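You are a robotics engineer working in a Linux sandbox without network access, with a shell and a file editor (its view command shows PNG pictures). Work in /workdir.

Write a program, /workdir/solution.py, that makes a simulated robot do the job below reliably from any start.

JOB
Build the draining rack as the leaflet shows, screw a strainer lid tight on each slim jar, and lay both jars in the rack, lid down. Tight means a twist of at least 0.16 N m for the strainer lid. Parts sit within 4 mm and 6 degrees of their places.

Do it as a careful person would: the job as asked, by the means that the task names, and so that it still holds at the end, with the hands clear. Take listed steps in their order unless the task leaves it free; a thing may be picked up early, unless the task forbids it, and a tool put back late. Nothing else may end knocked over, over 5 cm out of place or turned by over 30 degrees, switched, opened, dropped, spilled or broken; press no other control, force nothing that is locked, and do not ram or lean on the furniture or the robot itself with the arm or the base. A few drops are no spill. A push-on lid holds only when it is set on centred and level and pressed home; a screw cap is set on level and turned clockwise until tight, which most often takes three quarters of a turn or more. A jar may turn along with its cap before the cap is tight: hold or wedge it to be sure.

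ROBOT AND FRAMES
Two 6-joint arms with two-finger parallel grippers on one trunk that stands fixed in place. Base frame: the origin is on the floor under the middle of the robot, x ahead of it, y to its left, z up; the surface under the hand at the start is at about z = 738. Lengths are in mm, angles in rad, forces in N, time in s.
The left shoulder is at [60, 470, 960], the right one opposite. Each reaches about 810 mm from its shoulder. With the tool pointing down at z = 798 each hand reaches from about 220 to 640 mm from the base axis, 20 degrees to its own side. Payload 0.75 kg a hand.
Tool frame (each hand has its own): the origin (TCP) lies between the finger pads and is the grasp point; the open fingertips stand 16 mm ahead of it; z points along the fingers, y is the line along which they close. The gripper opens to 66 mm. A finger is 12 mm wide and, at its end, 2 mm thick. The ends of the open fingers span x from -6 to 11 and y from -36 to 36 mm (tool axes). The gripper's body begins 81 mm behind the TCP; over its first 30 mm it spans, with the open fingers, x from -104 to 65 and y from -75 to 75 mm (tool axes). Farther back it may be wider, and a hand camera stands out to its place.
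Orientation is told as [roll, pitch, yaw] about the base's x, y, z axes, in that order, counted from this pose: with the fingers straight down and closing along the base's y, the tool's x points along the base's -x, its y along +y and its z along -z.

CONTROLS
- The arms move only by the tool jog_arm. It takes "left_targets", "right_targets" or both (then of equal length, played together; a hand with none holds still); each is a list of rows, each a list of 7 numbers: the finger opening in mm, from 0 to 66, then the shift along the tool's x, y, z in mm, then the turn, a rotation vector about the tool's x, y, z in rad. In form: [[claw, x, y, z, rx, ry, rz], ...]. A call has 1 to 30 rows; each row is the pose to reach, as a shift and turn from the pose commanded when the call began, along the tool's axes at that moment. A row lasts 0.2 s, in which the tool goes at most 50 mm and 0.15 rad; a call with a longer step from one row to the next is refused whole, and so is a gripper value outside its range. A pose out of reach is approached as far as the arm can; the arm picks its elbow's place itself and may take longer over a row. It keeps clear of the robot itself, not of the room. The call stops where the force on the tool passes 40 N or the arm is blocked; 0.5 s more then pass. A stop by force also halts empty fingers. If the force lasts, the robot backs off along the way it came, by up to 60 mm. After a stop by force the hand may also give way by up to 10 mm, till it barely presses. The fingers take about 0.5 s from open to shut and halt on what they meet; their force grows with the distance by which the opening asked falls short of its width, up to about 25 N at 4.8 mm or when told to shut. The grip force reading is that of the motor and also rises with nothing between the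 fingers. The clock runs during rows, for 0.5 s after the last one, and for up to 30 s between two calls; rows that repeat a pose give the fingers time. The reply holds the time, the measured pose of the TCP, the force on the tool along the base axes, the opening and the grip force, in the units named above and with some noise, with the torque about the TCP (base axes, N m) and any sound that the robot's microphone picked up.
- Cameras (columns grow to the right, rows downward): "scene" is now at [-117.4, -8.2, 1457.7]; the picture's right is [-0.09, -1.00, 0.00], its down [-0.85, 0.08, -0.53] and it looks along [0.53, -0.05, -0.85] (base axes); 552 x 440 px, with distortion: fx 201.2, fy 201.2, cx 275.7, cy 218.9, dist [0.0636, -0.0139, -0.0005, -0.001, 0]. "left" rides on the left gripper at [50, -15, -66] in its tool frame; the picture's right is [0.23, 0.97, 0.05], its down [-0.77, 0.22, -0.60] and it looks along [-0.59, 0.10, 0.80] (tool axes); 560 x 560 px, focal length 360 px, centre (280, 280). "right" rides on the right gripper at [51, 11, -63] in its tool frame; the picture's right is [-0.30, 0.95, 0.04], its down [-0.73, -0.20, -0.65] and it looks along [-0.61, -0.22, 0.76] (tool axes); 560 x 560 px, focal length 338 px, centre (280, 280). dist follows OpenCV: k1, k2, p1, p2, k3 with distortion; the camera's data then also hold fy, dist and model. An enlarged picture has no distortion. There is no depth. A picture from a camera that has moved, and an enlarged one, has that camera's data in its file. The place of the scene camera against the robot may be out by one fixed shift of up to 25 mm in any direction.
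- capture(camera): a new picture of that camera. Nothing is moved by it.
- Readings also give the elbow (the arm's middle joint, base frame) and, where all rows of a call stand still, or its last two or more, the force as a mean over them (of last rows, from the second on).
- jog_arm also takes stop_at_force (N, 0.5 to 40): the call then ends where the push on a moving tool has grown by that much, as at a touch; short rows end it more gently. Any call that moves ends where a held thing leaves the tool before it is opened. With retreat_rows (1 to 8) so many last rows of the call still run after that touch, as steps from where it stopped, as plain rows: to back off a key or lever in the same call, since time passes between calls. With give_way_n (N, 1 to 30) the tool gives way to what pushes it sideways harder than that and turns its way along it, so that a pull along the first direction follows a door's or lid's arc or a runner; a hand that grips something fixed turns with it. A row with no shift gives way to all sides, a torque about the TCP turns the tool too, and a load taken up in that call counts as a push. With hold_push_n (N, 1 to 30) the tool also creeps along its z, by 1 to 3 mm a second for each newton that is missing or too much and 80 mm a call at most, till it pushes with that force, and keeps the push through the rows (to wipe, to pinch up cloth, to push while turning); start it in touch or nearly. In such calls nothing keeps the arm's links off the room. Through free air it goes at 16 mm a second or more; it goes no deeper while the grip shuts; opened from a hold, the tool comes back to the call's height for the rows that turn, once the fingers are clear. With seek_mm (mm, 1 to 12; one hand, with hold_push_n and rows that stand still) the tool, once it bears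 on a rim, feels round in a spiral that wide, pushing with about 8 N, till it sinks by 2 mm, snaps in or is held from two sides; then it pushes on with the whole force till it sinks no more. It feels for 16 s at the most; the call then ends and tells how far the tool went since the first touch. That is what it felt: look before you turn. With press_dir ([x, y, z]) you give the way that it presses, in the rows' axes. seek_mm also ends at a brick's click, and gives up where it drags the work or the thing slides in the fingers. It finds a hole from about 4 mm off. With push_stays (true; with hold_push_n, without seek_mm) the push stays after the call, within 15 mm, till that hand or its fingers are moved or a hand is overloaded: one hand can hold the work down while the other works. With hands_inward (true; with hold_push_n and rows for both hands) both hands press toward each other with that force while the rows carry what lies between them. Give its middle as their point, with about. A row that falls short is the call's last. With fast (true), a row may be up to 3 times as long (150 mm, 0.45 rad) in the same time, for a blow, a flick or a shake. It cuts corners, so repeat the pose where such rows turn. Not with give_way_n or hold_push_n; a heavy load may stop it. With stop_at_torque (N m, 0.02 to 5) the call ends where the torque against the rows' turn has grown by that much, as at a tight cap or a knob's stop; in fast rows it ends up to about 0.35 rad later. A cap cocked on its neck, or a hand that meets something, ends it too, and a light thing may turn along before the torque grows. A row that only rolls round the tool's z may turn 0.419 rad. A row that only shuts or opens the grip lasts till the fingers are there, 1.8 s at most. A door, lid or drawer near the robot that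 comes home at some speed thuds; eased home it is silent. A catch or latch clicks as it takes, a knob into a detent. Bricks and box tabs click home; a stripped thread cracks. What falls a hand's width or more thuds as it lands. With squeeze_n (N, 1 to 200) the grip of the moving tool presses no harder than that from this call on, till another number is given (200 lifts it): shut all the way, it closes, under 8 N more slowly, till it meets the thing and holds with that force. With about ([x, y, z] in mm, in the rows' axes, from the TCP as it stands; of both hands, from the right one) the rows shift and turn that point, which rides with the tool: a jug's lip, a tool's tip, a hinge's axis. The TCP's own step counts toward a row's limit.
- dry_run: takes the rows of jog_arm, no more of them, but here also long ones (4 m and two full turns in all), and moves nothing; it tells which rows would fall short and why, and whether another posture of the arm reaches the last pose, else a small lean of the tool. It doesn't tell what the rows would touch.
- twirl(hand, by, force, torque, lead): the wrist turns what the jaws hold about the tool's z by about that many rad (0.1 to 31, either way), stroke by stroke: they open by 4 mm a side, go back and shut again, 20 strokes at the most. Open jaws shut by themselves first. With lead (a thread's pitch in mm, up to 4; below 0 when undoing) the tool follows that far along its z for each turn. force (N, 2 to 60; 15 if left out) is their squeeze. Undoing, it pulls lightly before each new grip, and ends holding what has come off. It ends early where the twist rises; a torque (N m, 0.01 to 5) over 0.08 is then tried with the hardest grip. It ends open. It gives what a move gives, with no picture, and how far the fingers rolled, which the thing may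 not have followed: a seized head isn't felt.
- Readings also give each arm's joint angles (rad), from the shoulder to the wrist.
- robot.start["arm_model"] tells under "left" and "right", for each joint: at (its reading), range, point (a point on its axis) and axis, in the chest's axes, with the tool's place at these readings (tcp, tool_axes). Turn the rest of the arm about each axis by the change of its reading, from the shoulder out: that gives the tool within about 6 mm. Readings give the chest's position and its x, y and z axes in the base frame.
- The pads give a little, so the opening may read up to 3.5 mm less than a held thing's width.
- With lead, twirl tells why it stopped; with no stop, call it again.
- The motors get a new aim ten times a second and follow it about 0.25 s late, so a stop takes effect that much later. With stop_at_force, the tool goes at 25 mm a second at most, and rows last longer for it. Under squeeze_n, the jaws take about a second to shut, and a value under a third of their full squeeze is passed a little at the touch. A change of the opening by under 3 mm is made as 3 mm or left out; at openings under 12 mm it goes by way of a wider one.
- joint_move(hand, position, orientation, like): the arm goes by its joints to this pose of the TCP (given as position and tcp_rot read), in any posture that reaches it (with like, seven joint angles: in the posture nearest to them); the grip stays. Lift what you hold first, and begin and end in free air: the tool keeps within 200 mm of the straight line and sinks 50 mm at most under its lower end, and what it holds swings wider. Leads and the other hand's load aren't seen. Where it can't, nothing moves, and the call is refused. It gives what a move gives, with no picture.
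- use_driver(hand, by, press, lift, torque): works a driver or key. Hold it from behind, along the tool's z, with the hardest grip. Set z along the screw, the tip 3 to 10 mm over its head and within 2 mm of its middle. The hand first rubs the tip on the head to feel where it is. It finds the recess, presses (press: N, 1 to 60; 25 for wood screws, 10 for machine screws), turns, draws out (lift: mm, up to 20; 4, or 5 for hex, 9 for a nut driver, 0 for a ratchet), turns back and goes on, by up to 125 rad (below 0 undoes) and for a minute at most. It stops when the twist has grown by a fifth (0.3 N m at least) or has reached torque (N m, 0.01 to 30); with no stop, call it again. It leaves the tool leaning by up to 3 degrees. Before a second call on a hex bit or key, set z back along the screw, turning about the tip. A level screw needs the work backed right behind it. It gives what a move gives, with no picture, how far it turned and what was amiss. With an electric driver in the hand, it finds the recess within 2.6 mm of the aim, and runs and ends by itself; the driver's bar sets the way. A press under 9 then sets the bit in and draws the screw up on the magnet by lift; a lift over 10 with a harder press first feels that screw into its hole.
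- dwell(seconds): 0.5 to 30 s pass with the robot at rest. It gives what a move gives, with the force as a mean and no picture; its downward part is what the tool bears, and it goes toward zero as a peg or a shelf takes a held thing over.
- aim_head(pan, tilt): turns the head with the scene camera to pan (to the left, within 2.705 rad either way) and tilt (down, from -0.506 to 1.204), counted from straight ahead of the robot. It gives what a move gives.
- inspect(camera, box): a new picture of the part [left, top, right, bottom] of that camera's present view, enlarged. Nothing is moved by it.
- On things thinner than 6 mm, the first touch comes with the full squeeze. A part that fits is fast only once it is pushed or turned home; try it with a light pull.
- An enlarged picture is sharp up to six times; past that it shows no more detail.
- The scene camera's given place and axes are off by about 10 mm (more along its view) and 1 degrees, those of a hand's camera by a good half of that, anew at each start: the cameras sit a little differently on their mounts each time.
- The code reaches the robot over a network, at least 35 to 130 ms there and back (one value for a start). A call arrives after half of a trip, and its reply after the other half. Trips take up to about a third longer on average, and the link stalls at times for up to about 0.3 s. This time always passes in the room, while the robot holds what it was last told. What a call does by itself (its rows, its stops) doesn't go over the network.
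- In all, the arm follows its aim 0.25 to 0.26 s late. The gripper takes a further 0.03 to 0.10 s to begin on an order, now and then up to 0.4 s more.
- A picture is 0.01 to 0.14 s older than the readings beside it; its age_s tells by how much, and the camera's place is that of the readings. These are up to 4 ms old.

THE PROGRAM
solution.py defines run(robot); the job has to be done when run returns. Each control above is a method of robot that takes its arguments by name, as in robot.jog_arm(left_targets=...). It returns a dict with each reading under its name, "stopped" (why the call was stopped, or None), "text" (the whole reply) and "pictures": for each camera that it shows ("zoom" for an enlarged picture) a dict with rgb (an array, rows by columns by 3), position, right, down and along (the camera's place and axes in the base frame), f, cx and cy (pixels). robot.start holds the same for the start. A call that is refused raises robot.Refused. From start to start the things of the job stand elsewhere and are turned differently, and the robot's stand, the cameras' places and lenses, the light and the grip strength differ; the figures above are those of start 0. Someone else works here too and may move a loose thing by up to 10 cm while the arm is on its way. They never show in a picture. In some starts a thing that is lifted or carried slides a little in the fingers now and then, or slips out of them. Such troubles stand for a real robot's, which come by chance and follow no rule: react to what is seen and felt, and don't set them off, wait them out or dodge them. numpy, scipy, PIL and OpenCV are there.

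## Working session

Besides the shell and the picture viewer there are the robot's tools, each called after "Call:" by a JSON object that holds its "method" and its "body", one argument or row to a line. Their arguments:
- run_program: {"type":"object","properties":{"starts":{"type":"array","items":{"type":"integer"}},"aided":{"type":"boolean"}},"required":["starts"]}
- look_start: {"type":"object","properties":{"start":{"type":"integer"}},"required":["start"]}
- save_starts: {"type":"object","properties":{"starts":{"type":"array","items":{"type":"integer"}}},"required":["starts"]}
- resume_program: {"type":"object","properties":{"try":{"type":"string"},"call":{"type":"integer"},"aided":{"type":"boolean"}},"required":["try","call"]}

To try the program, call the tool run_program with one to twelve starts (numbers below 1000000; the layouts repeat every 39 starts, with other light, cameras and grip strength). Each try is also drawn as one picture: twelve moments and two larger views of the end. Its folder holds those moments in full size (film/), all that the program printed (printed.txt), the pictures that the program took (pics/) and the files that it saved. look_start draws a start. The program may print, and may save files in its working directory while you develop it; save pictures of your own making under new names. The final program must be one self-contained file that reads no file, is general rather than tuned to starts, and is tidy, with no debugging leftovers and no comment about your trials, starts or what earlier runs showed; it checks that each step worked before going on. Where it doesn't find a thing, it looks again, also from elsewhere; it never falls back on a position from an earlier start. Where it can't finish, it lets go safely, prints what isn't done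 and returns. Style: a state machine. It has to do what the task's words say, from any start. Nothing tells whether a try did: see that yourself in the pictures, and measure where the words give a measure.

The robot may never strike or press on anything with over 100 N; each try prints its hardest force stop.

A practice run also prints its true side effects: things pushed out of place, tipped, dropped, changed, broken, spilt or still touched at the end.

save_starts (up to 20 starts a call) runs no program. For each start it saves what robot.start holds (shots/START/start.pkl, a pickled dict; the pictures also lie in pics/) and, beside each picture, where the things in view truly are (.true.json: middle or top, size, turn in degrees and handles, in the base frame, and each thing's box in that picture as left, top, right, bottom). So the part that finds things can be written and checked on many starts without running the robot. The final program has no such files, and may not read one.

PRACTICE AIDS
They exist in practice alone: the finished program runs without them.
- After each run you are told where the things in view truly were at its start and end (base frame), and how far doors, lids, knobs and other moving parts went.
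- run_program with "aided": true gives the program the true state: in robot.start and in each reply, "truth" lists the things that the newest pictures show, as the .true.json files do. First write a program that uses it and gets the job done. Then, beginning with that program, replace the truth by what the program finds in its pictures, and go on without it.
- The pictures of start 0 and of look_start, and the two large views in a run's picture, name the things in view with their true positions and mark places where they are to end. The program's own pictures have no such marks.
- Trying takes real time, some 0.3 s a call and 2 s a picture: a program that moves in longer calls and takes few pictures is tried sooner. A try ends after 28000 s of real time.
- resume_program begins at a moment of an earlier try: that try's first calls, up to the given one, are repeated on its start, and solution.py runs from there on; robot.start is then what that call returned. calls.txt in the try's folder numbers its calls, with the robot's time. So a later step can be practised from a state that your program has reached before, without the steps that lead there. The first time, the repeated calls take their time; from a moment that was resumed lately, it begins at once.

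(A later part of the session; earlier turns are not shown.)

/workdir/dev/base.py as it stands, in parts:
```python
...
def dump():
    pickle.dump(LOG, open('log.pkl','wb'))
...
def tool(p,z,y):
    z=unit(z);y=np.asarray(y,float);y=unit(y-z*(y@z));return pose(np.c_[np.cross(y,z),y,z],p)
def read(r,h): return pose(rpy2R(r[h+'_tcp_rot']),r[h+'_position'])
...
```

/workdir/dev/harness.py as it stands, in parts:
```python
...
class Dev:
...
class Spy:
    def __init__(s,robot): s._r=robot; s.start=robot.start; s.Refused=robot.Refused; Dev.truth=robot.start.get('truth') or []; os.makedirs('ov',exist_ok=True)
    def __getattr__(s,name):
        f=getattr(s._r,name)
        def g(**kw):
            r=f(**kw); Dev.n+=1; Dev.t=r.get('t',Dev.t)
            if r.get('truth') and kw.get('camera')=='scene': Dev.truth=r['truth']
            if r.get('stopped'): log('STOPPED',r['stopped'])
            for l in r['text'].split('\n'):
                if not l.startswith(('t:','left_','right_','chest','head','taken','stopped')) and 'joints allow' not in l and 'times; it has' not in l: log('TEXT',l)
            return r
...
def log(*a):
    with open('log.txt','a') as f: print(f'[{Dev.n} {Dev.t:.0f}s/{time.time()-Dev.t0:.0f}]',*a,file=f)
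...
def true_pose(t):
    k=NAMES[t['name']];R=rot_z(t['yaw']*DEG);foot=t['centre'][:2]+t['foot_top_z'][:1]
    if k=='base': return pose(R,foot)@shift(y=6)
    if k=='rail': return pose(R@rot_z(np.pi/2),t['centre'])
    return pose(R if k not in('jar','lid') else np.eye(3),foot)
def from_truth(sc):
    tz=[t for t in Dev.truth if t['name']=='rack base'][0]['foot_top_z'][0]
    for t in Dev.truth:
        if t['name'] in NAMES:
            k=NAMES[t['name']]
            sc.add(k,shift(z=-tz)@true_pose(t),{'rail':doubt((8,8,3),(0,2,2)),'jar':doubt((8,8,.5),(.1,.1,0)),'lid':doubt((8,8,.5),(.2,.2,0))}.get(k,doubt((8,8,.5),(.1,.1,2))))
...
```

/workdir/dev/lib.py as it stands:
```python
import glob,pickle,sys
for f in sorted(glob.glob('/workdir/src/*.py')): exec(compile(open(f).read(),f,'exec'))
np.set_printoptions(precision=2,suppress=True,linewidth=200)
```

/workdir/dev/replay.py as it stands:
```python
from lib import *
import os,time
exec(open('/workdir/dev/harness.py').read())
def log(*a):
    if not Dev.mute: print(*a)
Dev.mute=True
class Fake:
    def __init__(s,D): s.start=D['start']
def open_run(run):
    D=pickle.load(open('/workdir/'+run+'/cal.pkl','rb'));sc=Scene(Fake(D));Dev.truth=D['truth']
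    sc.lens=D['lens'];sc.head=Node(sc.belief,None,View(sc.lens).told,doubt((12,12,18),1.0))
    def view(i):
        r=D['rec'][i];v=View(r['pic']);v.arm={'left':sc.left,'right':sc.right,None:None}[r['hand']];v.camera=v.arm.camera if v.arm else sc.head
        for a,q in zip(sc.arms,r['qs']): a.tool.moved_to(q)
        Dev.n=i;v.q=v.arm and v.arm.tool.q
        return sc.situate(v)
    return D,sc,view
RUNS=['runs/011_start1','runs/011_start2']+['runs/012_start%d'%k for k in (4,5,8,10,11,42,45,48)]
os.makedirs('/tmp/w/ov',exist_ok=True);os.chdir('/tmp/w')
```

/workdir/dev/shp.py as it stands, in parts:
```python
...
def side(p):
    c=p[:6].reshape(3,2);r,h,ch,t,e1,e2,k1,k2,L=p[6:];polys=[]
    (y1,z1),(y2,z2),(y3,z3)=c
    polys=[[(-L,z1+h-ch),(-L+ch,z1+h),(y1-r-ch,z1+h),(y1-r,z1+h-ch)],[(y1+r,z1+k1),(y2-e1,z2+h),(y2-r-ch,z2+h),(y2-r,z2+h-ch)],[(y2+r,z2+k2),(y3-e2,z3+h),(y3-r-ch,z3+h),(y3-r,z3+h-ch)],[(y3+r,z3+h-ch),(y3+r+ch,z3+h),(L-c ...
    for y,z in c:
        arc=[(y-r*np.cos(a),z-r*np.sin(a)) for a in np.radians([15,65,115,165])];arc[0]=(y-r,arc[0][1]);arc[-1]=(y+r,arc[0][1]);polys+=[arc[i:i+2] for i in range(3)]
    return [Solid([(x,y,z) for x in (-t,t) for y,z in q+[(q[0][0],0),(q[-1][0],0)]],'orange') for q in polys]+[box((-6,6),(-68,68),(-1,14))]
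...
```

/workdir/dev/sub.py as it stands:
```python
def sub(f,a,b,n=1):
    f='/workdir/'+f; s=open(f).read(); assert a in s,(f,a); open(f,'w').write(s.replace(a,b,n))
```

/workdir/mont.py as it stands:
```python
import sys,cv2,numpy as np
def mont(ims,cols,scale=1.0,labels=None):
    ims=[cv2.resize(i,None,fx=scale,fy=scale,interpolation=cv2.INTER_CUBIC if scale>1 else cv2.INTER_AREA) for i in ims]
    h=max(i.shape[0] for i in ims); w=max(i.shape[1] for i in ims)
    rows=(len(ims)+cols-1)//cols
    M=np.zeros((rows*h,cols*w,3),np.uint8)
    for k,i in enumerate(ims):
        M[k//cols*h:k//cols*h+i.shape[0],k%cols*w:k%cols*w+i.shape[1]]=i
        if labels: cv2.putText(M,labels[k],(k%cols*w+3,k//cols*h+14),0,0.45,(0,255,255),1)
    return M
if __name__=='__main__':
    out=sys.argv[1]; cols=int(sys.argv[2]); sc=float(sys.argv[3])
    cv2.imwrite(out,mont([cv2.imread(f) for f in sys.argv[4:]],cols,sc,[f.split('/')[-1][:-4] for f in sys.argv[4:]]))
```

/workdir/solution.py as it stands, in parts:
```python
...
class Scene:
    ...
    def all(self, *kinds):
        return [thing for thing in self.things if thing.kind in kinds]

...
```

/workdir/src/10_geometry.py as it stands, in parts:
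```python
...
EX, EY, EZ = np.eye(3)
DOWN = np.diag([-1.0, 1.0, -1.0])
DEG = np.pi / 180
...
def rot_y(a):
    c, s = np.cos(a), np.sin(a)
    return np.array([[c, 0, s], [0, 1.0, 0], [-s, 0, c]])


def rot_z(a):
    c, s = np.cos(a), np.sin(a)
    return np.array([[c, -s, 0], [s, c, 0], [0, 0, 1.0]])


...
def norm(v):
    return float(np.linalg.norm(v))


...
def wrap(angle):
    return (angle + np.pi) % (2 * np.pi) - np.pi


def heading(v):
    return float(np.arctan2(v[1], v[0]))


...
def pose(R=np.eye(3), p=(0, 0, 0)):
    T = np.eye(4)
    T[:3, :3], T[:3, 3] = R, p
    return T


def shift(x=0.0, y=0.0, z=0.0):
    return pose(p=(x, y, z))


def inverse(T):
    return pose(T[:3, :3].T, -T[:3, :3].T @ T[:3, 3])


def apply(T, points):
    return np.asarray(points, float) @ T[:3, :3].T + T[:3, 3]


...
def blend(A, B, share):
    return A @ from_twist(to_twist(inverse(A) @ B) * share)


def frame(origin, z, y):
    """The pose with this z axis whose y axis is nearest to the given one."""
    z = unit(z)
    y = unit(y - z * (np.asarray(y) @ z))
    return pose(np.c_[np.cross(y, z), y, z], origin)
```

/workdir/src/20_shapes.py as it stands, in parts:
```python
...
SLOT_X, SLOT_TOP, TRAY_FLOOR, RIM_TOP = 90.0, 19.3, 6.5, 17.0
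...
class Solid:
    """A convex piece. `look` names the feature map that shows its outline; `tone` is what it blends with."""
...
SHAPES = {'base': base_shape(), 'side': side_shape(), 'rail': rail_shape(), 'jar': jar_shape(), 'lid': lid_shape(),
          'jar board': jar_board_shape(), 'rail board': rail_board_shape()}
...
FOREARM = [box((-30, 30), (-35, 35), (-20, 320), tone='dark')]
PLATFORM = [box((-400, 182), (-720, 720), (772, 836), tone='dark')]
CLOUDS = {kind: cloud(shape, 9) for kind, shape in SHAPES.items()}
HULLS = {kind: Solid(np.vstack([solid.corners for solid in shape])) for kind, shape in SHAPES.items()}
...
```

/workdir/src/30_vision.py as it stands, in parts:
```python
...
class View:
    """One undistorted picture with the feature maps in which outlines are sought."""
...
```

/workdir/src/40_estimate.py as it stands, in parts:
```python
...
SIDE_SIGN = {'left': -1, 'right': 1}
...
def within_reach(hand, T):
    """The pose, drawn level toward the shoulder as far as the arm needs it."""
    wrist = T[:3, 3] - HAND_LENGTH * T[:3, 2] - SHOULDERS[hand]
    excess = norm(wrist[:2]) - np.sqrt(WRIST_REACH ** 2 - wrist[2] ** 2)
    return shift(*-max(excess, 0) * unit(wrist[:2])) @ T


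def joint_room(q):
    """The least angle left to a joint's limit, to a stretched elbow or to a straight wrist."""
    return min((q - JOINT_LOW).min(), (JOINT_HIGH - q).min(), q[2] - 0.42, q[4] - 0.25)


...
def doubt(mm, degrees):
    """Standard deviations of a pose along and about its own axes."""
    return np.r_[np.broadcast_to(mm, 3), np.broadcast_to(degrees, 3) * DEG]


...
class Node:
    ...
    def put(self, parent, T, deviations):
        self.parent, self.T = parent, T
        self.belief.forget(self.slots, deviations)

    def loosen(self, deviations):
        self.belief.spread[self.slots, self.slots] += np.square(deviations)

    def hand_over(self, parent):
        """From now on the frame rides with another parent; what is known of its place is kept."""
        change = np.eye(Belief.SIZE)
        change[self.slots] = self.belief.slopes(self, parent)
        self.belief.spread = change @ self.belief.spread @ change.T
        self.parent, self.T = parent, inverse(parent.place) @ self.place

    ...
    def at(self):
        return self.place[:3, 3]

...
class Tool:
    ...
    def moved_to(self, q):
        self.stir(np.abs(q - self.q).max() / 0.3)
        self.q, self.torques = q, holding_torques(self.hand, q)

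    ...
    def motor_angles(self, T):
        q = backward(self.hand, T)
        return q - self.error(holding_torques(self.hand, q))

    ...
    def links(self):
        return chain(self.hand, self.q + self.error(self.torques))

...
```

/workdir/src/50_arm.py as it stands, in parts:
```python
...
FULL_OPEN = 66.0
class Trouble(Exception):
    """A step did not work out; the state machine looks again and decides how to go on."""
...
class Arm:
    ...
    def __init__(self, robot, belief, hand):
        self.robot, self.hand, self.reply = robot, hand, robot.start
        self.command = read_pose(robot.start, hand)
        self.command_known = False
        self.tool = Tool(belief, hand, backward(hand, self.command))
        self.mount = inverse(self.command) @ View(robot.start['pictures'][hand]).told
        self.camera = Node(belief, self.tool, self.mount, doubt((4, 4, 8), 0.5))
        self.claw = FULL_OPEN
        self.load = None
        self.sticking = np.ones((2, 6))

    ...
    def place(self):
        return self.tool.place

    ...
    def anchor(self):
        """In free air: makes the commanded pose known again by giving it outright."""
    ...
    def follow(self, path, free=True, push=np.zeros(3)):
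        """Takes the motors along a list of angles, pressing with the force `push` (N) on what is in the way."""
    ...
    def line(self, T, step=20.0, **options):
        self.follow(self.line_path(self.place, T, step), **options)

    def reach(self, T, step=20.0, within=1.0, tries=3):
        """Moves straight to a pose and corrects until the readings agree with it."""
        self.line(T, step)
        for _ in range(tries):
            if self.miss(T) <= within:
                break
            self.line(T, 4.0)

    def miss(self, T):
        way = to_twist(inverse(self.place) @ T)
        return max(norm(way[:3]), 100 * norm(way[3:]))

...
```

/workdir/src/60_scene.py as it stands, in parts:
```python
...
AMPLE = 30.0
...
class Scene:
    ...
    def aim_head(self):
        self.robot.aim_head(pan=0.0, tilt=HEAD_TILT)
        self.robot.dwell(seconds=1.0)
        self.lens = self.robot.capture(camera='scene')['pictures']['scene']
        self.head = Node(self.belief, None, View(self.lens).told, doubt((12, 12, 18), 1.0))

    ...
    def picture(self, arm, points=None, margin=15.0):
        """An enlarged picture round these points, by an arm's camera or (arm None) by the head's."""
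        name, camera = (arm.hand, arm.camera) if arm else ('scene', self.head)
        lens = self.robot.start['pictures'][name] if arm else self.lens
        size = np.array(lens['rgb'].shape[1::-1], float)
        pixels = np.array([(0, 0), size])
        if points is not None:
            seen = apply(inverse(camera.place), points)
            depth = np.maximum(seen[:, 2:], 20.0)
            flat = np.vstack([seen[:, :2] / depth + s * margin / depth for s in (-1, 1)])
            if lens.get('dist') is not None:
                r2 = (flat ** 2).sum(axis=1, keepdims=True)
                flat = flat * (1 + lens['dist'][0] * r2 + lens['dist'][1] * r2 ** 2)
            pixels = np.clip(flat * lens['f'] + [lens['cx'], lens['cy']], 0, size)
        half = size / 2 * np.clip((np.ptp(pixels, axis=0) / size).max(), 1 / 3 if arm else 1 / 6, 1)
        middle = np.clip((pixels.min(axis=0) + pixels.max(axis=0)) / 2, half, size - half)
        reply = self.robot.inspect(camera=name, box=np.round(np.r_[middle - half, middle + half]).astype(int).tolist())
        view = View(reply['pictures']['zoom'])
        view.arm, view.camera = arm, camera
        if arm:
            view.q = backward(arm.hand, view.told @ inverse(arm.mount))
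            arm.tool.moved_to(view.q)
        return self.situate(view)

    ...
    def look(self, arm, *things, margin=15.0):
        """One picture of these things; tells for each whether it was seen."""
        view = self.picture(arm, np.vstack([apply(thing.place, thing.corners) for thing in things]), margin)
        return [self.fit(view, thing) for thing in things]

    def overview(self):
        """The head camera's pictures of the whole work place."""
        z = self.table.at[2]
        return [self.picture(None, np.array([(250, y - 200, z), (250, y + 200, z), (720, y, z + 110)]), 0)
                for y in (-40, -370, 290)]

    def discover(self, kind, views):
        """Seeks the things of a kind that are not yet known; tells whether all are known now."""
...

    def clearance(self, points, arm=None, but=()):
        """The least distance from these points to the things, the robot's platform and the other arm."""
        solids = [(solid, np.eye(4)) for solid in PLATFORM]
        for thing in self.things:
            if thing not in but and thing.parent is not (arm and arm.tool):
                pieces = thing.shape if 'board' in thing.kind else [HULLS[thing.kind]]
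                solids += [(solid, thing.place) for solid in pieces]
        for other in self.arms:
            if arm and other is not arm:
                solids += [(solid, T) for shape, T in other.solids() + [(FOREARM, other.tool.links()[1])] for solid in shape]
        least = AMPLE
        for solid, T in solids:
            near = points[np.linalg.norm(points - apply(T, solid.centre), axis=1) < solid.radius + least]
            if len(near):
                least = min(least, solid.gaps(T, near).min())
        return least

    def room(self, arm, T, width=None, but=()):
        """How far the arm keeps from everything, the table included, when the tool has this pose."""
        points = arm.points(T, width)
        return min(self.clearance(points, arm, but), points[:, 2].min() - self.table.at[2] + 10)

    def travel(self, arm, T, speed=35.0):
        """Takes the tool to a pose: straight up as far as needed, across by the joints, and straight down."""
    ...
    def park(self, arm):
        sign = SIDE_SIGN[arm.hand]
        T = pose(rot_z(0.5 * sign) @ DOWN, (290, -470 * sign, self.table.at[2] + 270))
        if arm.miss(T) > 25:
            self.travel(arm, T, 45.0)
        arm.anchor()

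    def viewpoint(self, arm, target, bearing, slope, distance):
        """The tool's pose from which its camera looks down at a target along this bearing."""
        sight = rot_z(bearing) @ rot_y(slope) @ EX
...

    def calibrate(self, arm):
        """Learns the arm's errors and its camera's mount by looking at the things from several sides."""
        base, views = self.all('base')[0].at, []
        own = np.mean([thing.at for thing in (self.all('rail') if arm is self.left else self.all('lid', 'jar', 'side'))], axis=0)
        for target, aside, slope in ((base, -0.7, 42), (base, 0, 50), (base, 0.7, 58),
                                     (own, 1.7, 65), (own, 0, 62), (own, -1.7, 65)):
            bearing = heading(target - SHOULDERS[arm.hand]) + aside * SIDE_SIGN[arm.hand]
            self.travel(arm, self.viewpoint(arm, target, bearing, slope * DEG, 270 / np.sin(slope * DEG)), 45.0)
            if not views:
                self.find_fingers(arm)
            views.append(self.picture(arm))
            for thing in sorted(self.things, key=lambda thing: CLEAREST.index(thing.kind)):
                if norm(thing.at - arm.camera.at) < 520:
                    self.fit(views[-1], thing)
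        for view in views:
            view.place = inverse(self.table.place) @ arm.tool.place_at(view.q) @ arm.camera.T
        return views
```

View /workdir/pics/a.png

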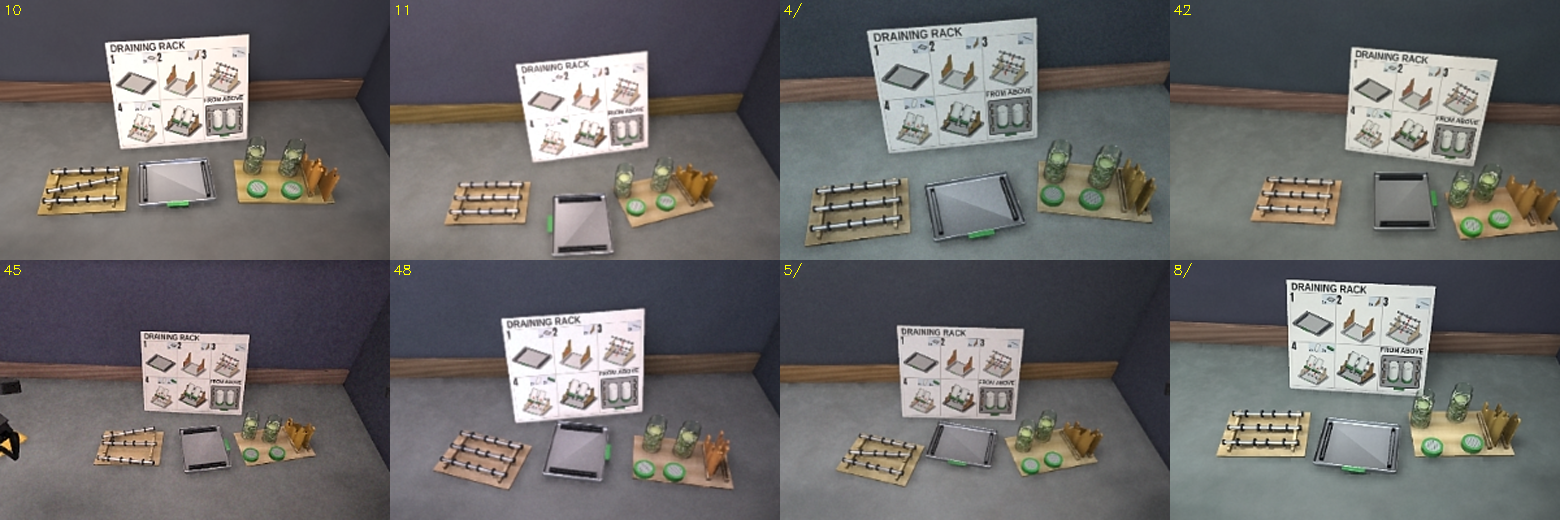

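```bash
cd /workdir && cat > /tmp/t1.py <<'EOF'
from replay import *
for run in RUNS:
    D,sc,view=open_run(run);L=D['lens'];v=View(L)
    vs=[view(0)];sc.discover('base',vs);b=sc.all('base')[0];t=[t for t in Dev.truth if t['name']=='rack base'][0];off=true_pose(t)[:3,3]-b.at
    g=L['rgb'].min(2);m=(g>np.percentile(g,99.3)*.8).astype(np.uint8);m=cv2.morphologyEx(m,cv2.MORPH_OPEN,np.ones((2,2)))
    c=max(cv2.findContours(m,0,2)[0],key=cv2.contourArea);q=cv2.approxPolyDP(cv2.convexHull(c),6,True)[:,0].astype(float)
    K=np.array([[L['f'],0,L['cx']],[0,L['f'],L['cy']],[0,0,1]]);r=np.c_[cv2.undistortPoints(q[:,None],K,np.array(L['dist']))[:,0],np.ones(len(q))]@sc.head.place[:3,:3].T
    o=sc.head.at;P=o+r*((sc.table.at[2]-o[2])/r[:,2:]);i=np.argsort(-q[:,1]);w=norm(P[i[0]]-P[i[1]]);k=w/norm(P[i[-1]]-P[i[-2]])
    print(run,(P[i[:2]]+off).round()[:,:2].ravel(),(o+(P[i[-2:]]-o)*k+off).round().ravel())
EOF
./py /tmp/t1.py
```

```text
runs/011_start1 [ 693. -325.  722.   80.] [ 828. -343.  980.  883.   60.  980.]
runs/011_start2 [ 692.  198.  729. -216.] [ 839.  209.  995.  877. -205.  995.]
runs/012_start4 [ 664.  239.  719. -189.] [ 803.  259. 1019.  871. -167. 1019.]
runs/012_start5 [ 707. -210.  724.  225.] [ 857. -214. 1016.  878.  221. 1016.]
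runs/012_start8 [759. -82. 777. 194.] [ 535. -164. 1160.  565.  110. 1160.]
runs/012_start10 [ 708.  224.  755. -198.] [ 849.  241. 1015.  899. -180. 1015.]
runs/012_start11 [ 736.  204.  808. -210.] [ 872.  231. 1010.  945. -183. 1010.]
runs/012_start42 [ 697. -312.  772.  101.] [ 844. -341.  995.  927.   71.  995.]
runs/012_start45 [ 750. -173.  776.  245.] [ 893. -182.  995.  926.  236.  995.]
runs/012_start48 [ 685.  198.  730. -224.] [ 848.  215.  999.  892. -206.  999.]
```

```bash
cd /workdir && cat > /tmp/ed.py <<'EOF'
from sub import sub
sub('src/20_shapes.py','''CLOUDS = {kind''','''LEAFLET_ZONE = [Solid([(x, y, z) for y in (-350, 260) for x, z in ((700, 800), (810, 1020), (950, 1020), (950, 800))])]
CLOUDS = {kind''')
f='src/60_scene.py'
sub(f,'''        lens = self.robot.start['pictures'][name] if arm else self.lens
''','''        lens = (arm or self).lens
''')
sub('src/50_arm.py','''        self.mount = inverse(self.command) @ View(robot.start['pictures'][hand]).told
''','''        self.lens = robot.start['pictures'][hand]
        self.mount = inverse(self.command) @ View(self.lens).told
''')
s=open('/workdir/'+f).read()
a=s.index("    def clearance("); b=s.index("    def room(")
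s=s[:a]+'''    def gaps(self, points, arm=None, but=()):
        """For each point the distance, up to an ample one, to the things, the fixtures and the other arm."""
        solids = [(solid, np.eye(4)) for solid in PLATFORM + LEAFLET_ZONE]
        for thing in self.things:
            if thing not in but and thing.parent is not (arm and arm.tool):
                pieces = thing.shape if 'board' in thing.kind else [HULLS[thing.kind]]
                solids += [(solid, thing.place) for solid in pieces]
        for other in self.arms:
            if arm and other is not arm:
                solids += [(solid, T) for shape, T in other.solids() + [(FOREARM, other.tool.links()[1])] for solid in shape]
        gaps = np.full(points.shape[:-1], AMPLE)
        for solid, T in solids:
            near = np.linalg.norm(points - apply(T, solid.centre), axis=-1) < solid.radius + AMPLE
            if near.any():
                gaps[near] = np.minimum(gaps[near], solid.gaps(T, points[near]))
        return gaps

'''+s[b:]
s=s.replace("min(self.clearance(points, arm, but),","min(self.gaps(points, arm, but).min(),")
open('/workdir/'+f,'w').write(s)
sub(f,'''((base, -0.7, 42), (base, 0, 50), (base, 0.7, 58),''','''((base, 0, 52), (base, -0.7, 44), (base, 0.7, 58),''')
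EOF
./py /tmp/ed.py
cat > src/70_handling.py <<'EOF'
# ---------------------------------------------------------------- taking and setting down

ON_TABLE = doubt((1, 1, 0.05), (0.03, 0.03, 0.5))


def from_above(point, closing, lean=0.0, depth=0.0):
    """A grip with the fingers down, closing along a heading; `point` lies `depth` ahead of the tool's origin."""
    return pose(rot_z(closing - np.pi / 2) @ DOWN @ rot_y(lean), point) @ shift(x=-3, z=-depth)


def flat(T):
    """A pose on the table as x, y and yaw."""
    return np.r_[T[:2, 3], heading(T[:3, 0])]


def standing(x, y, yaw=0.0, z=0.0):
    return pose(rot_z(yaw), (x, y, z))


class Workplace(Scene):
    """A scene in which the hands take, carry and let go of things."""

    def confirm(self, arm, thing):
        """Makes sure that a thing is where it is thought to be, and sharpens that."""
        if not (self.look(arm, thing)[0] or self.look(None, thing)[0]):
            raise Trouble('the %s is not where it was' % thing.kind)

    def close_in(self, arm, thing, grip, opening, back):
        """Brings the open fingers round a thing; `grip` is the tool's pose in its frame."""
        arm.claw = FULL_OPEN
        self.travel(arm, thing.place @ grip @ shift(z=-back))
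        thing.loosen(ON_TABLE)
        self.confirm(arm, thing)
        arm.claw = opening
        for distance in (back - 15, 0):
            arm.reach(thing.place @ grip @ shift(z=-distance), 10.0)
            self.confirm(arm, thing)
        if arm.miss(thing.place @ grip) > 1:
            arm.reach(thing.place @ grip, 4.0)

    def shut(self, arm, thing, width):
        arm.grip(0.0)
        if not -4.5 < arm.width - width < 2.5:
            raise Trouble('the fingers did not close on the %s' % thing.kind)

    def let_go(self, arm, opening, back):
        """Opens the fingers and draws them straight back."""
        if arm.load:
            arm.load.hand_over(self.table)
            arm.load = None
        arm.grip(opening)
        arm.line(within_reach(arm.hand, arm.place @ shift(z=-back)), 10.0, free=False)


EOF
cat > src/72_base.py <<'EOF'
# ---------------------------------------------------------------- drawing the base to where both hands reach it

RACK_PLACE = np.array([297.0, -50.0, np.pi / 2])
BASE_EDGE = np.array([(x, y, z) for x in range(-110, 111, 22) for y in range(-85, 86, 17) for z in (5, RIM_TOP)
                      if abs(x) == 110 or abs(y) == 85] + [(x, -97, RIM_TOP) for x in (-30, 0, 30)])
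BASE_HOLDS = ([((x, y, 10), 0, 26.0) for x in (-97, 97) for y in (-52, 0, 52)]
              + [((x, y, 9), np.pi / 2, 3.0) for x in (-62, 62) for y in (-83.5, 83.5)])


def base_is_placed(base):
    x, y, yaw = flat(base.place) - RACK_PLACE
    return -20 < x < 12 and abs(y) < 35 and abs(wrap(yaw)) < 6 * DEG


def base_route(scene, base):
    """Places by which the base slides out from between the boards, turns round and comes to the rack's place."""
    def filled(keys):
        counts = [int(max(norm((b - a)[:2]), 130 * abs(b - a)[2]) / 20 + 0.8) for a, b in zip(keys, keys[1:])]
        return np.array([a + (b - a) * k / n for a, b, n in zip(keys, keys[1:], counts) for k in range(n)] + keys[-1:])

    def cost(route):
        points = np.array([apply(scene.table.place @ standing(*place), BASE_EDGE) for place in route])
        crowding = np.maximum(14 - scene.gaps(points, but=[base]).min(axis=1), 0) ** 2
        return len(route) + 0.05 * crowding.sum()

    start = flat(base.place)
    goal = min((RACK_PLACE + (x, y, 0) for x in (0, -8) for y in (0, -10, 10, -20, 20)), key=lambda place: cost([place]))
    short = wrap(goal[2] - start[2])
    routes = []
    for angle in [short] + [short - np.sign(short) * 2 * np.pi] * int(abs(short) > 2.4):
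        end = np.r_[goal[:2], start[2] + angle]
        routes.append(filled([start, end]))
        for x, y in [(x, y) for x in (290, 315, 340) for y in range(-110, 71, 30)]:
            pull = max(start[0] - x - 70, 0)
            routes += [filled([start, start + (-pull, slant * pull, 0), np.r_[x, y, start[2]], np.r_[x, y, end[2]], end])
                       for slant in (-0.3, -0.15, 0, 0.15, 0.3)]
    return min(routes, key=cost)


def base_hold(scene, base, route):
    """The arm and the grip on the tray's wall that get furthest along a route."""
    options = []
    for arm in scene.arms:
        for point, closing, width in BASE_HOLDS:
            for roll, lean in [(roll, lean) for roll in (0, np.pi) for lean in (0, -0.25, 0.25)]:
                grip = from_above(point, closing + roll, lean, 16)
                poses = [scene.table.place @ standing(*place) @ grip for place in route]
                angles = np.array([arm.tool.motor_angles(T) for T in [poses[0] @ shift(z=-60)] + poses])
                fine = [joint_room(q) > 0.1 and np.abs(q - before).max() < 1 for before, q in zip(angles, angles[1:])]
                count = (fine + [False]).index(False) * (joint_room(angles[0]) > 0.05)
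                options.append(((1 - abs(lean) / 2) * (1 if width > 10 else 0.4), arm, grip, width, poses[:count]))
    best = (0, None)
    for worth, arm, grip, width, poses in sorted(options, key=lambda option: -option[0] * len(option[-1])):
        if worth * len(poses) > best[0]:
            count = next((k for k, T in enumerate(poses) if scene.room(arm, T, width + 20 * (k == 0), [base]) < 4), len(poses))
            best = max(best, (worth * (count - 1), (arm, grip, width, count)), key=lambda pair: pair[0])
    if not best[1]:
        raise Trouble('no hand gets at the base')
    return best[1]


def draw_base(scene):
    base = scene.all('base')[0]
    route = base_route(scene, base)
    arm, grip, width, count = base_hold(scene, base, route)
    scene.park(scene.left if arm is scene.right else scene.right)
    scene.close_in(arm, base, grip, width + 16, 60)
    scene.shut(arm, base, width)
    for stretch in np.array_split(route[1:count], (count + 2) // 4) + [route[count - 1:count]]:
        held = inverse(scene.table.place @ standing(*flat(base.place))) @ arm.place
        held = standing(*flat(held @ inverse(grip))) @ shift(z=1) @ grip
        poses = [arm.place] + [scene.table.place @ standing(*place) @ held for place in stretch]
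        arm.follow([arm.tool.motor_angles(blend(A, B, share)) for A, B in zip(poses, poses[1:]) for share in (0.5, 1)], free=False)
        base.put(scene.table, standing(*flat(arm.place @ inverse(held))), doubt((6, 6, 0.7), (0.4, 0.4, 4)))
        if not any(scene.look(camera, base, margin=30)[0] for camera in (None, arm)):
            raise Trouble('the base did not follow the hand')
    scene.let_go(arm, width + 16, 50)
    base.put(scene.table, standing(*flat(base.place)), 2 * ON_TABLE)
    scene.confirm(None, base)


EOF
cat > src/90_job.py <<'EOF'
# ---------------------------------------------------------------- the job as a state machine

class Job:
    def __init__(self, robot):
        self.robot, self.scene = robot, Workplace(robot)

    def survey(self):
        scene = self.scene
        for arm in scene.arms:
            arm.anchor()
            scene.park(arm)
        scene.aim_head()
        views = scene.overview()
        for kind in ('lid', 'jar', 'rail', 'base'):
            scene.discover(kind, views)
        for arm in scene.arms:
            scene.calibrate(arm)
            scene.park(arm)
        for view in views:
            view.place = inverse(scene.table.place) @ scene.head.place
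        for kind in ('rail board', 'jar board'):
            scene.discover(kind, views)
        scene.discover('side', views)
        rough = np.mean([side.at for side in scene.all('side')], axis=0) + 40 * EZ
        scene.things = [thing for thing in scene.things if thing.kind != 'side']
        close = []
        for bearing, slope in ((-0.9, 60), (0, 62), (0.9, 55)):
            scene.travel(scene.right, scene.viewpoint(scene.right, rough, bearing, slope * DEG, 270), 45.0)
            close.append(scene.picture(scene.right))
        scene.discover('side', close + views[1:2])
        return 'decide'

    def decide(self):
        if not base_is_placed(self.scene.all('base')[0]):
            return 'draw_base'
        return 'done'

    def draw_base(self):
        draw_base(self.scene)
        return 'decide'

    def run(self, state='survey'):
        while state != 'done':
            state = self.step(state)

    def step(self, state):
        return getattr(self, state)()


def run(robot):
    Job(robot).run()
EOF
python - <<'EOF'
s=open('/workdir/dev/harness.py').read()
s=s.replace("""            r=f(**kw); Dev.n+=1;""","""            try: r=f(**kw)
            except s.Refused as e: log('REFUSED',name,e); record(name,kw,str(e)); raise
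            record(name,kw,r); Dev.n+=1;""")
s=s.replace("os.makedirs('ov',exist_ok=True)\n","os.makedirs('ov',exist_ok=True); record('start',{},robot.start)\n")
s+='''
def record(name,kw,r):
    if getattr(Dev,'offline',0): return
    if isinstance(r,dict) and r.get('pictures'): r=dict(r,pictures={k:dict(p,rgb=cv2.imencode('.png',p['rgb'])[1]) for k,p in r['pictures'].items()})
    with open('rec.pkl','ab') as f: pickle.dump((name,kw,r),f)
class _P(pickle.Pickler):
    def persistent_id(s,o):
        if isinstance(o,type) and globals().get(o.__name__) is o: return 'c',o.__name__
        if type(o) is Spy: return 'r',0
        if type(o) is list:
            for k,v in SHAPES.items():
                if v is o: return 's',k
class _U(pickle.Unpickler):
    def persistent_load(s,p): return globals()[p[1]] if p[0]=='c' else s.robot if p[0]=='r' else SHAPES[p[1]]
RESUME=None;STOP=None
_step=Job.step
def step(job,state):
    log('STATE',state)
    with open(f'job{Dev.n}.pkl','wb') as f: _P(f).dump((job,state))
    if state==STOP: return 'done'
    return _step(job,state)
Job.step=step
def run(robot):
    robot=Spy(robot)
    if RESUME:
        u=_U(open('/workdir/runs/%s/job%d.pkl'%RESUME,'rb'));u.robot=robot;job,state=u.load();Dev.n=RESUME[1]
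    else: job,state=Job(robot),'survey'
    Dev.job=job
    try: job.run(state)
    except Exception: log(traceback.format_exc());print('EXC',traceback.format_exc()[-200:])
    for th in job.scene.things: log('END',th.kind,th.at,round(heading(th.place[:3,0])/DEG,1))
'''
open('/workdir/dev/harness.py','w').write(s)
EOF
cat > dev/again.py <<'EOF'
"""offline replay of a recorded run: again(run[,from_call]) ; output in /tmp/w"""
import glob,pickle,sys,os
for f in sorted(glob.glob('/workdir/src/*.py'))+['/workdir/dev/harness.py']: exec(compile(open(f).read(),f,'exec'))
class End(BaseException): pass
def records(run):
    out=[]
    with open(f'/workdir/runs/{run}/rec.pkl','rb') as f:
        while True:
            try: out.append(pickle.load(f))
            except EOFError: return out
def dec(r): return dict(r,pictures={k:dict(p,rgb=cv2.imdecode(p['rgb'],1)) for k,p in r['pictures'].items()}) if r.get('pictures') else r
class Tape:
    class Refused(Exception): pass
    def __init__(s,rec): s.start=dec(rec[0][2]);s.rec=rec[1:];s.until=10**9
    def __getattr__(s,name):
        def g(**kw):
            if not s.rec or s.rec[0][0]!=name or Dev.n>=s.until or kw.get('camera')!=s.rec[0][1].get('camera'): raise End(f'{Dev.n} {name}')
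            r=s.rec.pop(0)[2]
            if isinstance(r,str): raise s.Refused(r)
            return dec(r)
        return g
def load(run,n=0,until=10**9):
    Dev.offline=1;os.makedirs('/tmp/w/ov',exist_ok=True);os.chdir('/tmp/w');open('log.txt','w')
    t=Tape(records(run));t.until=until;first=min(int(f.split('job')[-1][:-4]) for f in glob.glob(f'/workdir/runs/{run}/job*.pkl'))
    robot=Spy(t);k=n-first
    while k:
        r=t.rec.pop(0);k-=not isinstance(r[2],str)
        if isinstance(r[2],dict) and r[2].get('truth') and r[1].get('camera')=='scene': Dev.truth=r[2]['truth']
    u=_U(open(f'/workdir/runs/{run}/job{n}.pkl','rb'));u.robot=robot;Dev.n=n
    return u.load()
def again(run,n=0,until=10**9):
    job,state=load(run,n,until);Dev.job=job
    try: job.run(state)
    except End as e: print('tape ends',e)
    return job
if __name__=='__main__': again(sys.argv[1],*map(int,sys.argv[2:]))
EOF
./build.sh dev/harness.py; cat > /tmp/t1.py <<'EOF'
from replay import *
import json
for k in range(12):
    st=pickle.load(open(f'/workdir/shots/{k}/start.pkl','rb'));sc=Workplace(Fake(dict(start=st)))
    D=json.load(open(glob.glob(f'/workdir/shots/{k}/pics/*scene.true.json')[0]));Dev.truth=D if isinstance(D,list) else D['things'];from_truth(sc)
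    for a in sc.arms: a.tool.moved_to(a.tool.motor_angles(pose(rot_z(0.5 * SIDE_SIGN[a.hand]) @ DOWN, (290, -470 * SIDE_SIGN[a.hand], 1010))))
    b=sc.all('base')[0];t0=time.time();out=[]
    while not base_is_placed(b) and len(out)<6:
        r=base_route(sc,b);arm,g,w,c=base_hold(sc,b,r)
        gap=sc.gaps(np.array([apply(sc.table.place @ standing(*p), BASE_EDGE) for p in r[:c]]),but=[b]).min(1)
        out.append((arm.hand[0],w,c,len(r),int(gap[0]),int(gap.min())));b.T=standing(*r[c-1])
    print(k,out,'%.0fs'%(time.time()-t0))
EOF
./py /tmp/t1.py
```

```text
0 [('r', 26.0, 14, 22, 19, 5), ('l', 26.0, 9, 9, 30, 23)] 1s
1 [('l', 26.0, 12, 12, 30, 15)] 0s
2 [('l', 26.0, 8, 8, 30, 21)] 0s
3 [('r', 26.0, 13, 13, 29, 19)] 0s
4 [('l', 26.0, 13, 20, 30, 9), ('r', 26.0, 8, 8, 30, 15)] 1s
5 [('r', 26.0, 11, 20, 15, 6), ('l', 26.0, 10, 10, 30, 24)] 1s
6 [('r', 26.0, 14, 14, 30, 21)] 0s
7 [('l', 26.0, 12, 12, 30, 12)] 0s
8 [('r', 26.0, 21, 21, 27, 8)] 1s
9 [('r', 26.0, 14, 14, 30, 19)] 0s
10 [('l', 26.0, 13, 21, 29, 16), ('r', 26.0, 9, 9, 30, 25)] 1s
11 [('l', 26.0, 12, 22, 22, 15), ('r', 26.0, 9, 9, 15, 15)] 1s
```

Call:
{"method": "run_program", "body": {
  "starts": [0,5,8,1],
  "aided": true
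}}

```text
start 0: the program ran to its end; ended at 181 s after 101 calls; force stops 0; side effects: none; picture: runs/013_start0/film.png
truly, at the start (base frame, mm): rack base middle [529.0, -7.0, 748.0], turned -89.0 degrees; rack rail middle [496.0, 246.0, 765.0], turned -2.0 degrees; rack rail middle [551.0, 244.0, 765.0], turned -2.0 degrees; rack rail middle [606.0, 242.0, 765.0], turned -2.0 degrees; rack side middle [546.0, -400.0, 797.0], turned 92.0 degrees; slim jar middle [590.0, -212.0, 800.0], turned -135.0 degrees; rack side middle [560.0, -434.0, 797.0], turned 92.0 degrees; slim jar middle [588.0, -316.0, 800.0], turned -58.0 degrees; strainer lid middle [486.0, -209.0, 754.0], turned -109.0 degrees; strainer lid middle [500.0, -322.0, 754.0], turned -127.0 degrees; jar board middle [555.0, -320.0, 749.0], turned -88.0 degrees; rail board middle [551.0, 244.0, 752.0], turned -92.0 degrees
truly, at the end (base frame, mm): rack base middle [313.0, -54.0, 748.0], turned 89.0 degrees; rack rail middle [497.0, 247.0, 765.0], turned -2.0 degrees; rack rail middle [552.0, 245.0, 765.0], turned -2.0 degrees; rack rail middle [607.0, 243.0, 765.0], turned -2.0 degrees; rack side middle [546.0, -400.0, 797.0], turned 92.0 degrees; slim jar middle [590.0, -212.0, 800.0], turned -135.0 degrees; rack side middle [560.0, -434.0, 797.0], turned 92.0 degrees; strainer lid middle [486.0, -209.0, 754.0], turned -109.0 degrees; strainer lid middle [500.0, -322.0, 754.0], turned -127.0 degrees; jar board middle [555.0, -320.0, 749.0], turned -88.0 degrees; rail board middle [551.0, 246.0, 752.0], turned -92.0 degrees

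start 5: the program ran to its end; ended at 167 s after 88 calls; force stops 0; side effects: none; picture: runs/013_start5/film.png
truly, at the start (base frame, mm): rack base middle [558.0, -7.0, 751.0], turned -102.0 degrees; rack rail middle [452.0, 274.0, 768.0], turned -16.0 degrees; rack rail middle [505.0, 259.0, 768.0], turned -3.0 degrees; rack rail middle [558.0, 244.0, 768.0], turned -16.0 degrees; rack side middle [565.0, -386.0, 801.0], turned 108.0 degrees; slim jar middle [550.0, -212.0, 803.0], turned -149.0 degrees; rack side middle [569.0, -415.0, 801.0], turned 103.0 degrees; slim jar middle [596.0, -285.0, 803.0], turned -124.0 degrees; strainer lid middle [464.0, -224.0, 757.0], turned 46.0 degrees; strainer lid middle [490.0, -302.0, 757.0], turned 91.0 degrees; jar board middle [543.0, -303.0, 752.0], turned -77.0 degrees; rail board middle [504.0, 259.0, 755.0], turned -106.0 degrees
truly, at the end (base frame, mm): rack base middle [307.0, -52.0, 751.0], turned 89.0 degrees; rack rail middle [452.0, 274.0, 768.0], turned -16.0 degrees; rack rail middle [505.0, 259.0, 768.0], turned -3.0 degrees; rack rail middle [558.0, 244.0, 768.0], turned -16.0 degrees; rack side middle [565.0, -386.0, 801.0], turned 108.0 degrees; slim jar middle [550.0, -212.0, 803.0], turned -149.0 degrees; rack side middle [569.0, -415.0, 801.0], turned 103.0 degrees; slim jar middle [596.0, -285.0, 803.0], turned -124.0 degrees; strainer lid middle [464.0, -224.0, 757.0], turned 46.0 degrees; strainer lid middle [490.0, -302.0, 757.0], turned 91.0 degrees; rail board middle [504.0, 259.0, 755.0], turned -106.0 degrees; jar board middle [543.0, -303.0, 752.0], turned -77.0 degrees

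start 8: the program ran to its end; ended at 86 s after 38 calls; force stops 0; side effects: none; picture: runs/013_start8/film.png
truly, at the start (base frame, mm): rack base middle [517.0, -23.0, 742.0], turned -99.0 degrees; rack rail middle [517.0, 237.0, 759.0], turned -1.0 degrees; rack rail middle [572.0, 236.0, 759.0], turned -1.0 degrees; rack rail middle [627.0, 236.0, 759.0], turned -1.0 degrees; rack side middle [577.0, -389.0, 792.0], turned 94.0 degrees; slim jar middle [606.0, -200.0, 794.0], turned -138.0 degrees; rack side middle [571.0, -421.0, 792.0], turned 91.0 degrees; slim jar middle [629.0, -307.0, 794.0], turned 150.0 degrees; strainer lid middle [506.0, -221.0, 748.0], turned 78.0 degrees; strainer lid middle [518.0, -331.0, 748.0], turned 152.0 degrees; jar board middle [570.0, -306.0, 743.0], turned -89.0 degrees
truly, at the end (base frame, mm): rack base middle [517.0, -23.0, 742.0], turned -99.0 degrees; rack rail middle [517.0, 237.0, 759.0], turned -1.0 degrees; rack rail middle [572.0, 236.0, 759.0], turned -1.0 degrees; rack rail middle [627.0, 236.0, 759.0], turned -1.0 degrees; rack side middle [577.0, -389.0, 792.0], turned 94.0 degrees; slim jar middle [606.0, -200.0, 794.0], turned -138.0 degrees; rack side middle [571.0, -421.0, 792.0], turned 91.0 degrees; slim jar middle [629.0, -307.0, 794.0], turned 150.0 degrees; strainer lid middle [506.0, -221.0, 748.0], turned 78.0 degrees; strainer lid middle [518.0, -331.0, 748.0], turned 152.0 degrees; jar board middle [570.0, -306.0, 743.0], turned -89.0 degrees; rail board middle [571.0, 236.0, 746.0], turned -91.0 degrees
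  return _methods._mean(a, axis=axis, dtype=dtype,
  ret = ret.dtype.type(ret / rcount)
  r = _umath_linalg.det(a, signature=signature)
    raise LinAlgError("SVD did not converge")
numpy.linalg.LinAlgError: SVD did not converge

start 1: the program ran to its end; ended at 190 s after 103 calls; force stops 0; side effects: none; picture: runs/013_start1/film.png
truly, at the start (base frame, mm): rack base middle [510.0, -45.0, 751.0], turned 173.0 degrees; rack rail middle [461.0, 211.0, 768.0], turned -9.0 degrees; rack rail middle [516.0, 203.0, 768.0], turned -23.0 degrees; rack rail middle [570.0, 195.0, 768.0], turned -9.0 degrees; rack side middle [492.0, -432.0, 800.0], turned 85.0 degrees; slim jar middle [536.0, -263.0, 803.0], turned -91.0 degrees; rack side middle [489.0, -477.0, 800.0], turned 85.0 degrees; slim jar middle [543.0, -384.0, 803.0], turned 131.0 degrees; strainer lid middle [450.0, -276.0, 757.0], turned 179.0 degrees; strainer lid middle [437.0, -377.0, 757.0], turned -95.0 degrees; jar board middle [498.0, -363.0, 752.0], turned -95.0 degrees; rail board middle [515.0, 203.0, 755.0], turned -99.0 degrees
truly, at the end (base frame, mm): rack base middle [320.0, -46.0, 751.0], turned 92.0 degrees; rack rail middle [461.0, 211.0, 768.0], turned -9.0 degrees; rack rail middle [516.0, 203.0, 768.0], turned -23.0 degrees; rack rail middle [570.0, 195.0, 768.0], turned -9.0 degrees; rack side middle [492.0, -432.0, 800.0], turned 85.0 degrees; slim jar middle [536.0, -263.0, 803.0], turned -91.0 degrees; rack side middle [489.0, -477.0, 800.0], turned 85.0 degrees; slim jar middle [543.0, -384.0, 803.0], turned 131.0 degrees; strainer lid middle [450.0, -276.0, 757.0], turned 179.0 degrees; strainer lid middle [437.0, -377.0, 757.0], turned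 -95.0 degrees; rail board middle [515.0, 203.0, 755.0], turned -99.0 degrees; jar board middle [498.0, -363.0, 752.0], turned -95.0 degrees
```

```bash
cd /workdir && awk '/STATE draw_base/{p=1} p' runs/013_start0/log.txt | cut -c1-130 | head -70; grep -h "END side" runs/013_start{5,1}/log.txt; for s in 0 5 8 1; do ls runs/013_start$s/pics/*zoom.png | sed -n '2p;18,20p'; done > /tmp/l; python mont.py pics/a.png 4 0.75 $(cat /tmp/l | grep -v start8) $(grep start8 /tmp/l)
```

```text
[44 102s/116] STATE draw_base
[46 113s/125]   match right base n=529 q=0.67 s=0.4 [-0.69  0.08  0.32  0.05  0.05 -0.01]
[48 114s/127]   match right base n=553 q=0.61 s=0.3 [ 0.13 -0.14 -0.1  -0.01 -0.05  0.03]
[50 117s/130]   match right base n=645 q=0.57 s=0.4 [-0.04 -0.28 -0.07  0.01 -0.05  0.08]
[53 121s/137]   match scene base n=265 q=0.85 s=1.0 [-3.31  0.9   0.01  0.13  0.12  2.91]
[55 123s/141]   match scene base n=162 q=0.81 s=2.6 [-7.22 -8.54  0.17 -0.01  0.16  6.89]
[57 126s/146]   match scene base n=116 q=0.98 s=4.1 [-10.72 -15.65   0.01   0.09  -0.08  10.52]
[59 128s/150]   match scene base n=181 q=0.99 s=3.1 [ -8.75 -11.28   0.11   0.1   -0.11   8.07]
[61 130s/153]   match scene base n=187 q=0.99 s=0.2 [ 0.43  0.12  0.01 -0.01 -0.06 -0.17]
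[64 134s/158]   match scene base n=275 q=0.98 s=0.4 [ 0.53  0.48  0.01  0.   -0.   -0.3 ]
[64 134s/158] STATE decide
[64 134s/158] STATE draw_base
[66 138s/162]   match right base n=832 q=0.93 s=1.4 [ 0.96  0.39  1.01 -0.04  0.07  0.06]
[71 143s/167]   match right base n=813 q=0.94 s=0.7 [-0.1   0.08  0.35 -0.02  0.01  0.03]
[73 146s/170]   match right base n=744 q=0.89 s=0.9 [ 0.49  0.55 -0.43  0.14 -0.07  0.03]
[78 152s/178]   match scene base n=72 q=0.93 s=4.7 [  1.21 -20.58   0.09   0.16  -0.08  12.71]
[80 155s/183]   match scene base n=323 q=0.71 s=3.3 [ 0.16 -9.68 -0.19 -0.02 -0.12 11.36]
[82 157s/187]   match scene base n=339 q=0.89 s=1.8 [  0.15 -10.93  -0.06   0.02   0.12  -0.07]
[85 161s/192]   match scene base n=462 q=0.85 s=0.4 [ 0.02  0.41  0.07  0.01  0.02 -0.26]
[85 161s/192] STATE decide
[85 161s/192] STATE draw_base
[87 165s/196]   match right base n=287 q=0.74 s=0.6 [ 0.3   0.7  -0.14  0.05 -0.01  0.27]
[89 167s/198]   match right base n=320 q=0.70 s=0.5 [ 0.26  0.03  0.01  0.01 -0.02  0.02]
[93 172s/203]   match right base n=406 q=0.70 s=0.6 [ 0.16  0.04  0.41  0.03 -0.   -0.08]
[96 175s/207]   match scene base n=456 q=0.95 s=0.6 [-0.85 -0.32  0.45  0.06  0.04 -0.26]
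[98 176s/211]   match scene base n=457 q=0.95 s=0.5 [ 0.01  0.09  0.41  0.05  0.05 -0.02]
[101 181s/214]   match scene base n=524 q=0.91 s=0.4 [-0.04 -0.14  0.12  0.01  0.    0.  ]
[101 181s/214] STATE decide
[101 181s/214] END lid [ 484.45 -211.84  745.65] -0.0
[101 181s/214] END lid [ 497.69 -324.35  745.79] -0.0
[101 181s/214] END jar [ 588.93 -216.11  745.45] 0.0
[101 181s/214] END jar [ 586.22 -319.11  745.4 ] 0.0
[101 181s/214] END rail [553.83 241.65 764.23] 87.5
[101 181s/214] END rail [608.69 239.36 764.28] 87.7
[101 181s/214] END rail [499.11 244.05 764.66] 87.6
[101 181s/214] END base [306.68 -54.44 738.2 ] 88.1
[101 181s/214] END rail board [555.59 241.73 738.27] 87.5
[101 181s/214] END jar board [ 553.73 -322.42  738.28] -88.1
[101 181s/214] END side [ 560.5  -439.    739.69] 91.8
[101 181s/214] END side [ 544.5  -403.5   745.69] 92.2
[88 167s/205] END side [ 569.5  -415.    750.48] 102.3
[88 167s/205] END side [ 566.5  -388.    749.48] 108.5
[103 189s/228] END side [ 480.   -479.5   744.52] 85.6
[103 189s/228] END side [ 484.   -436.5   746.52] 86.3
```

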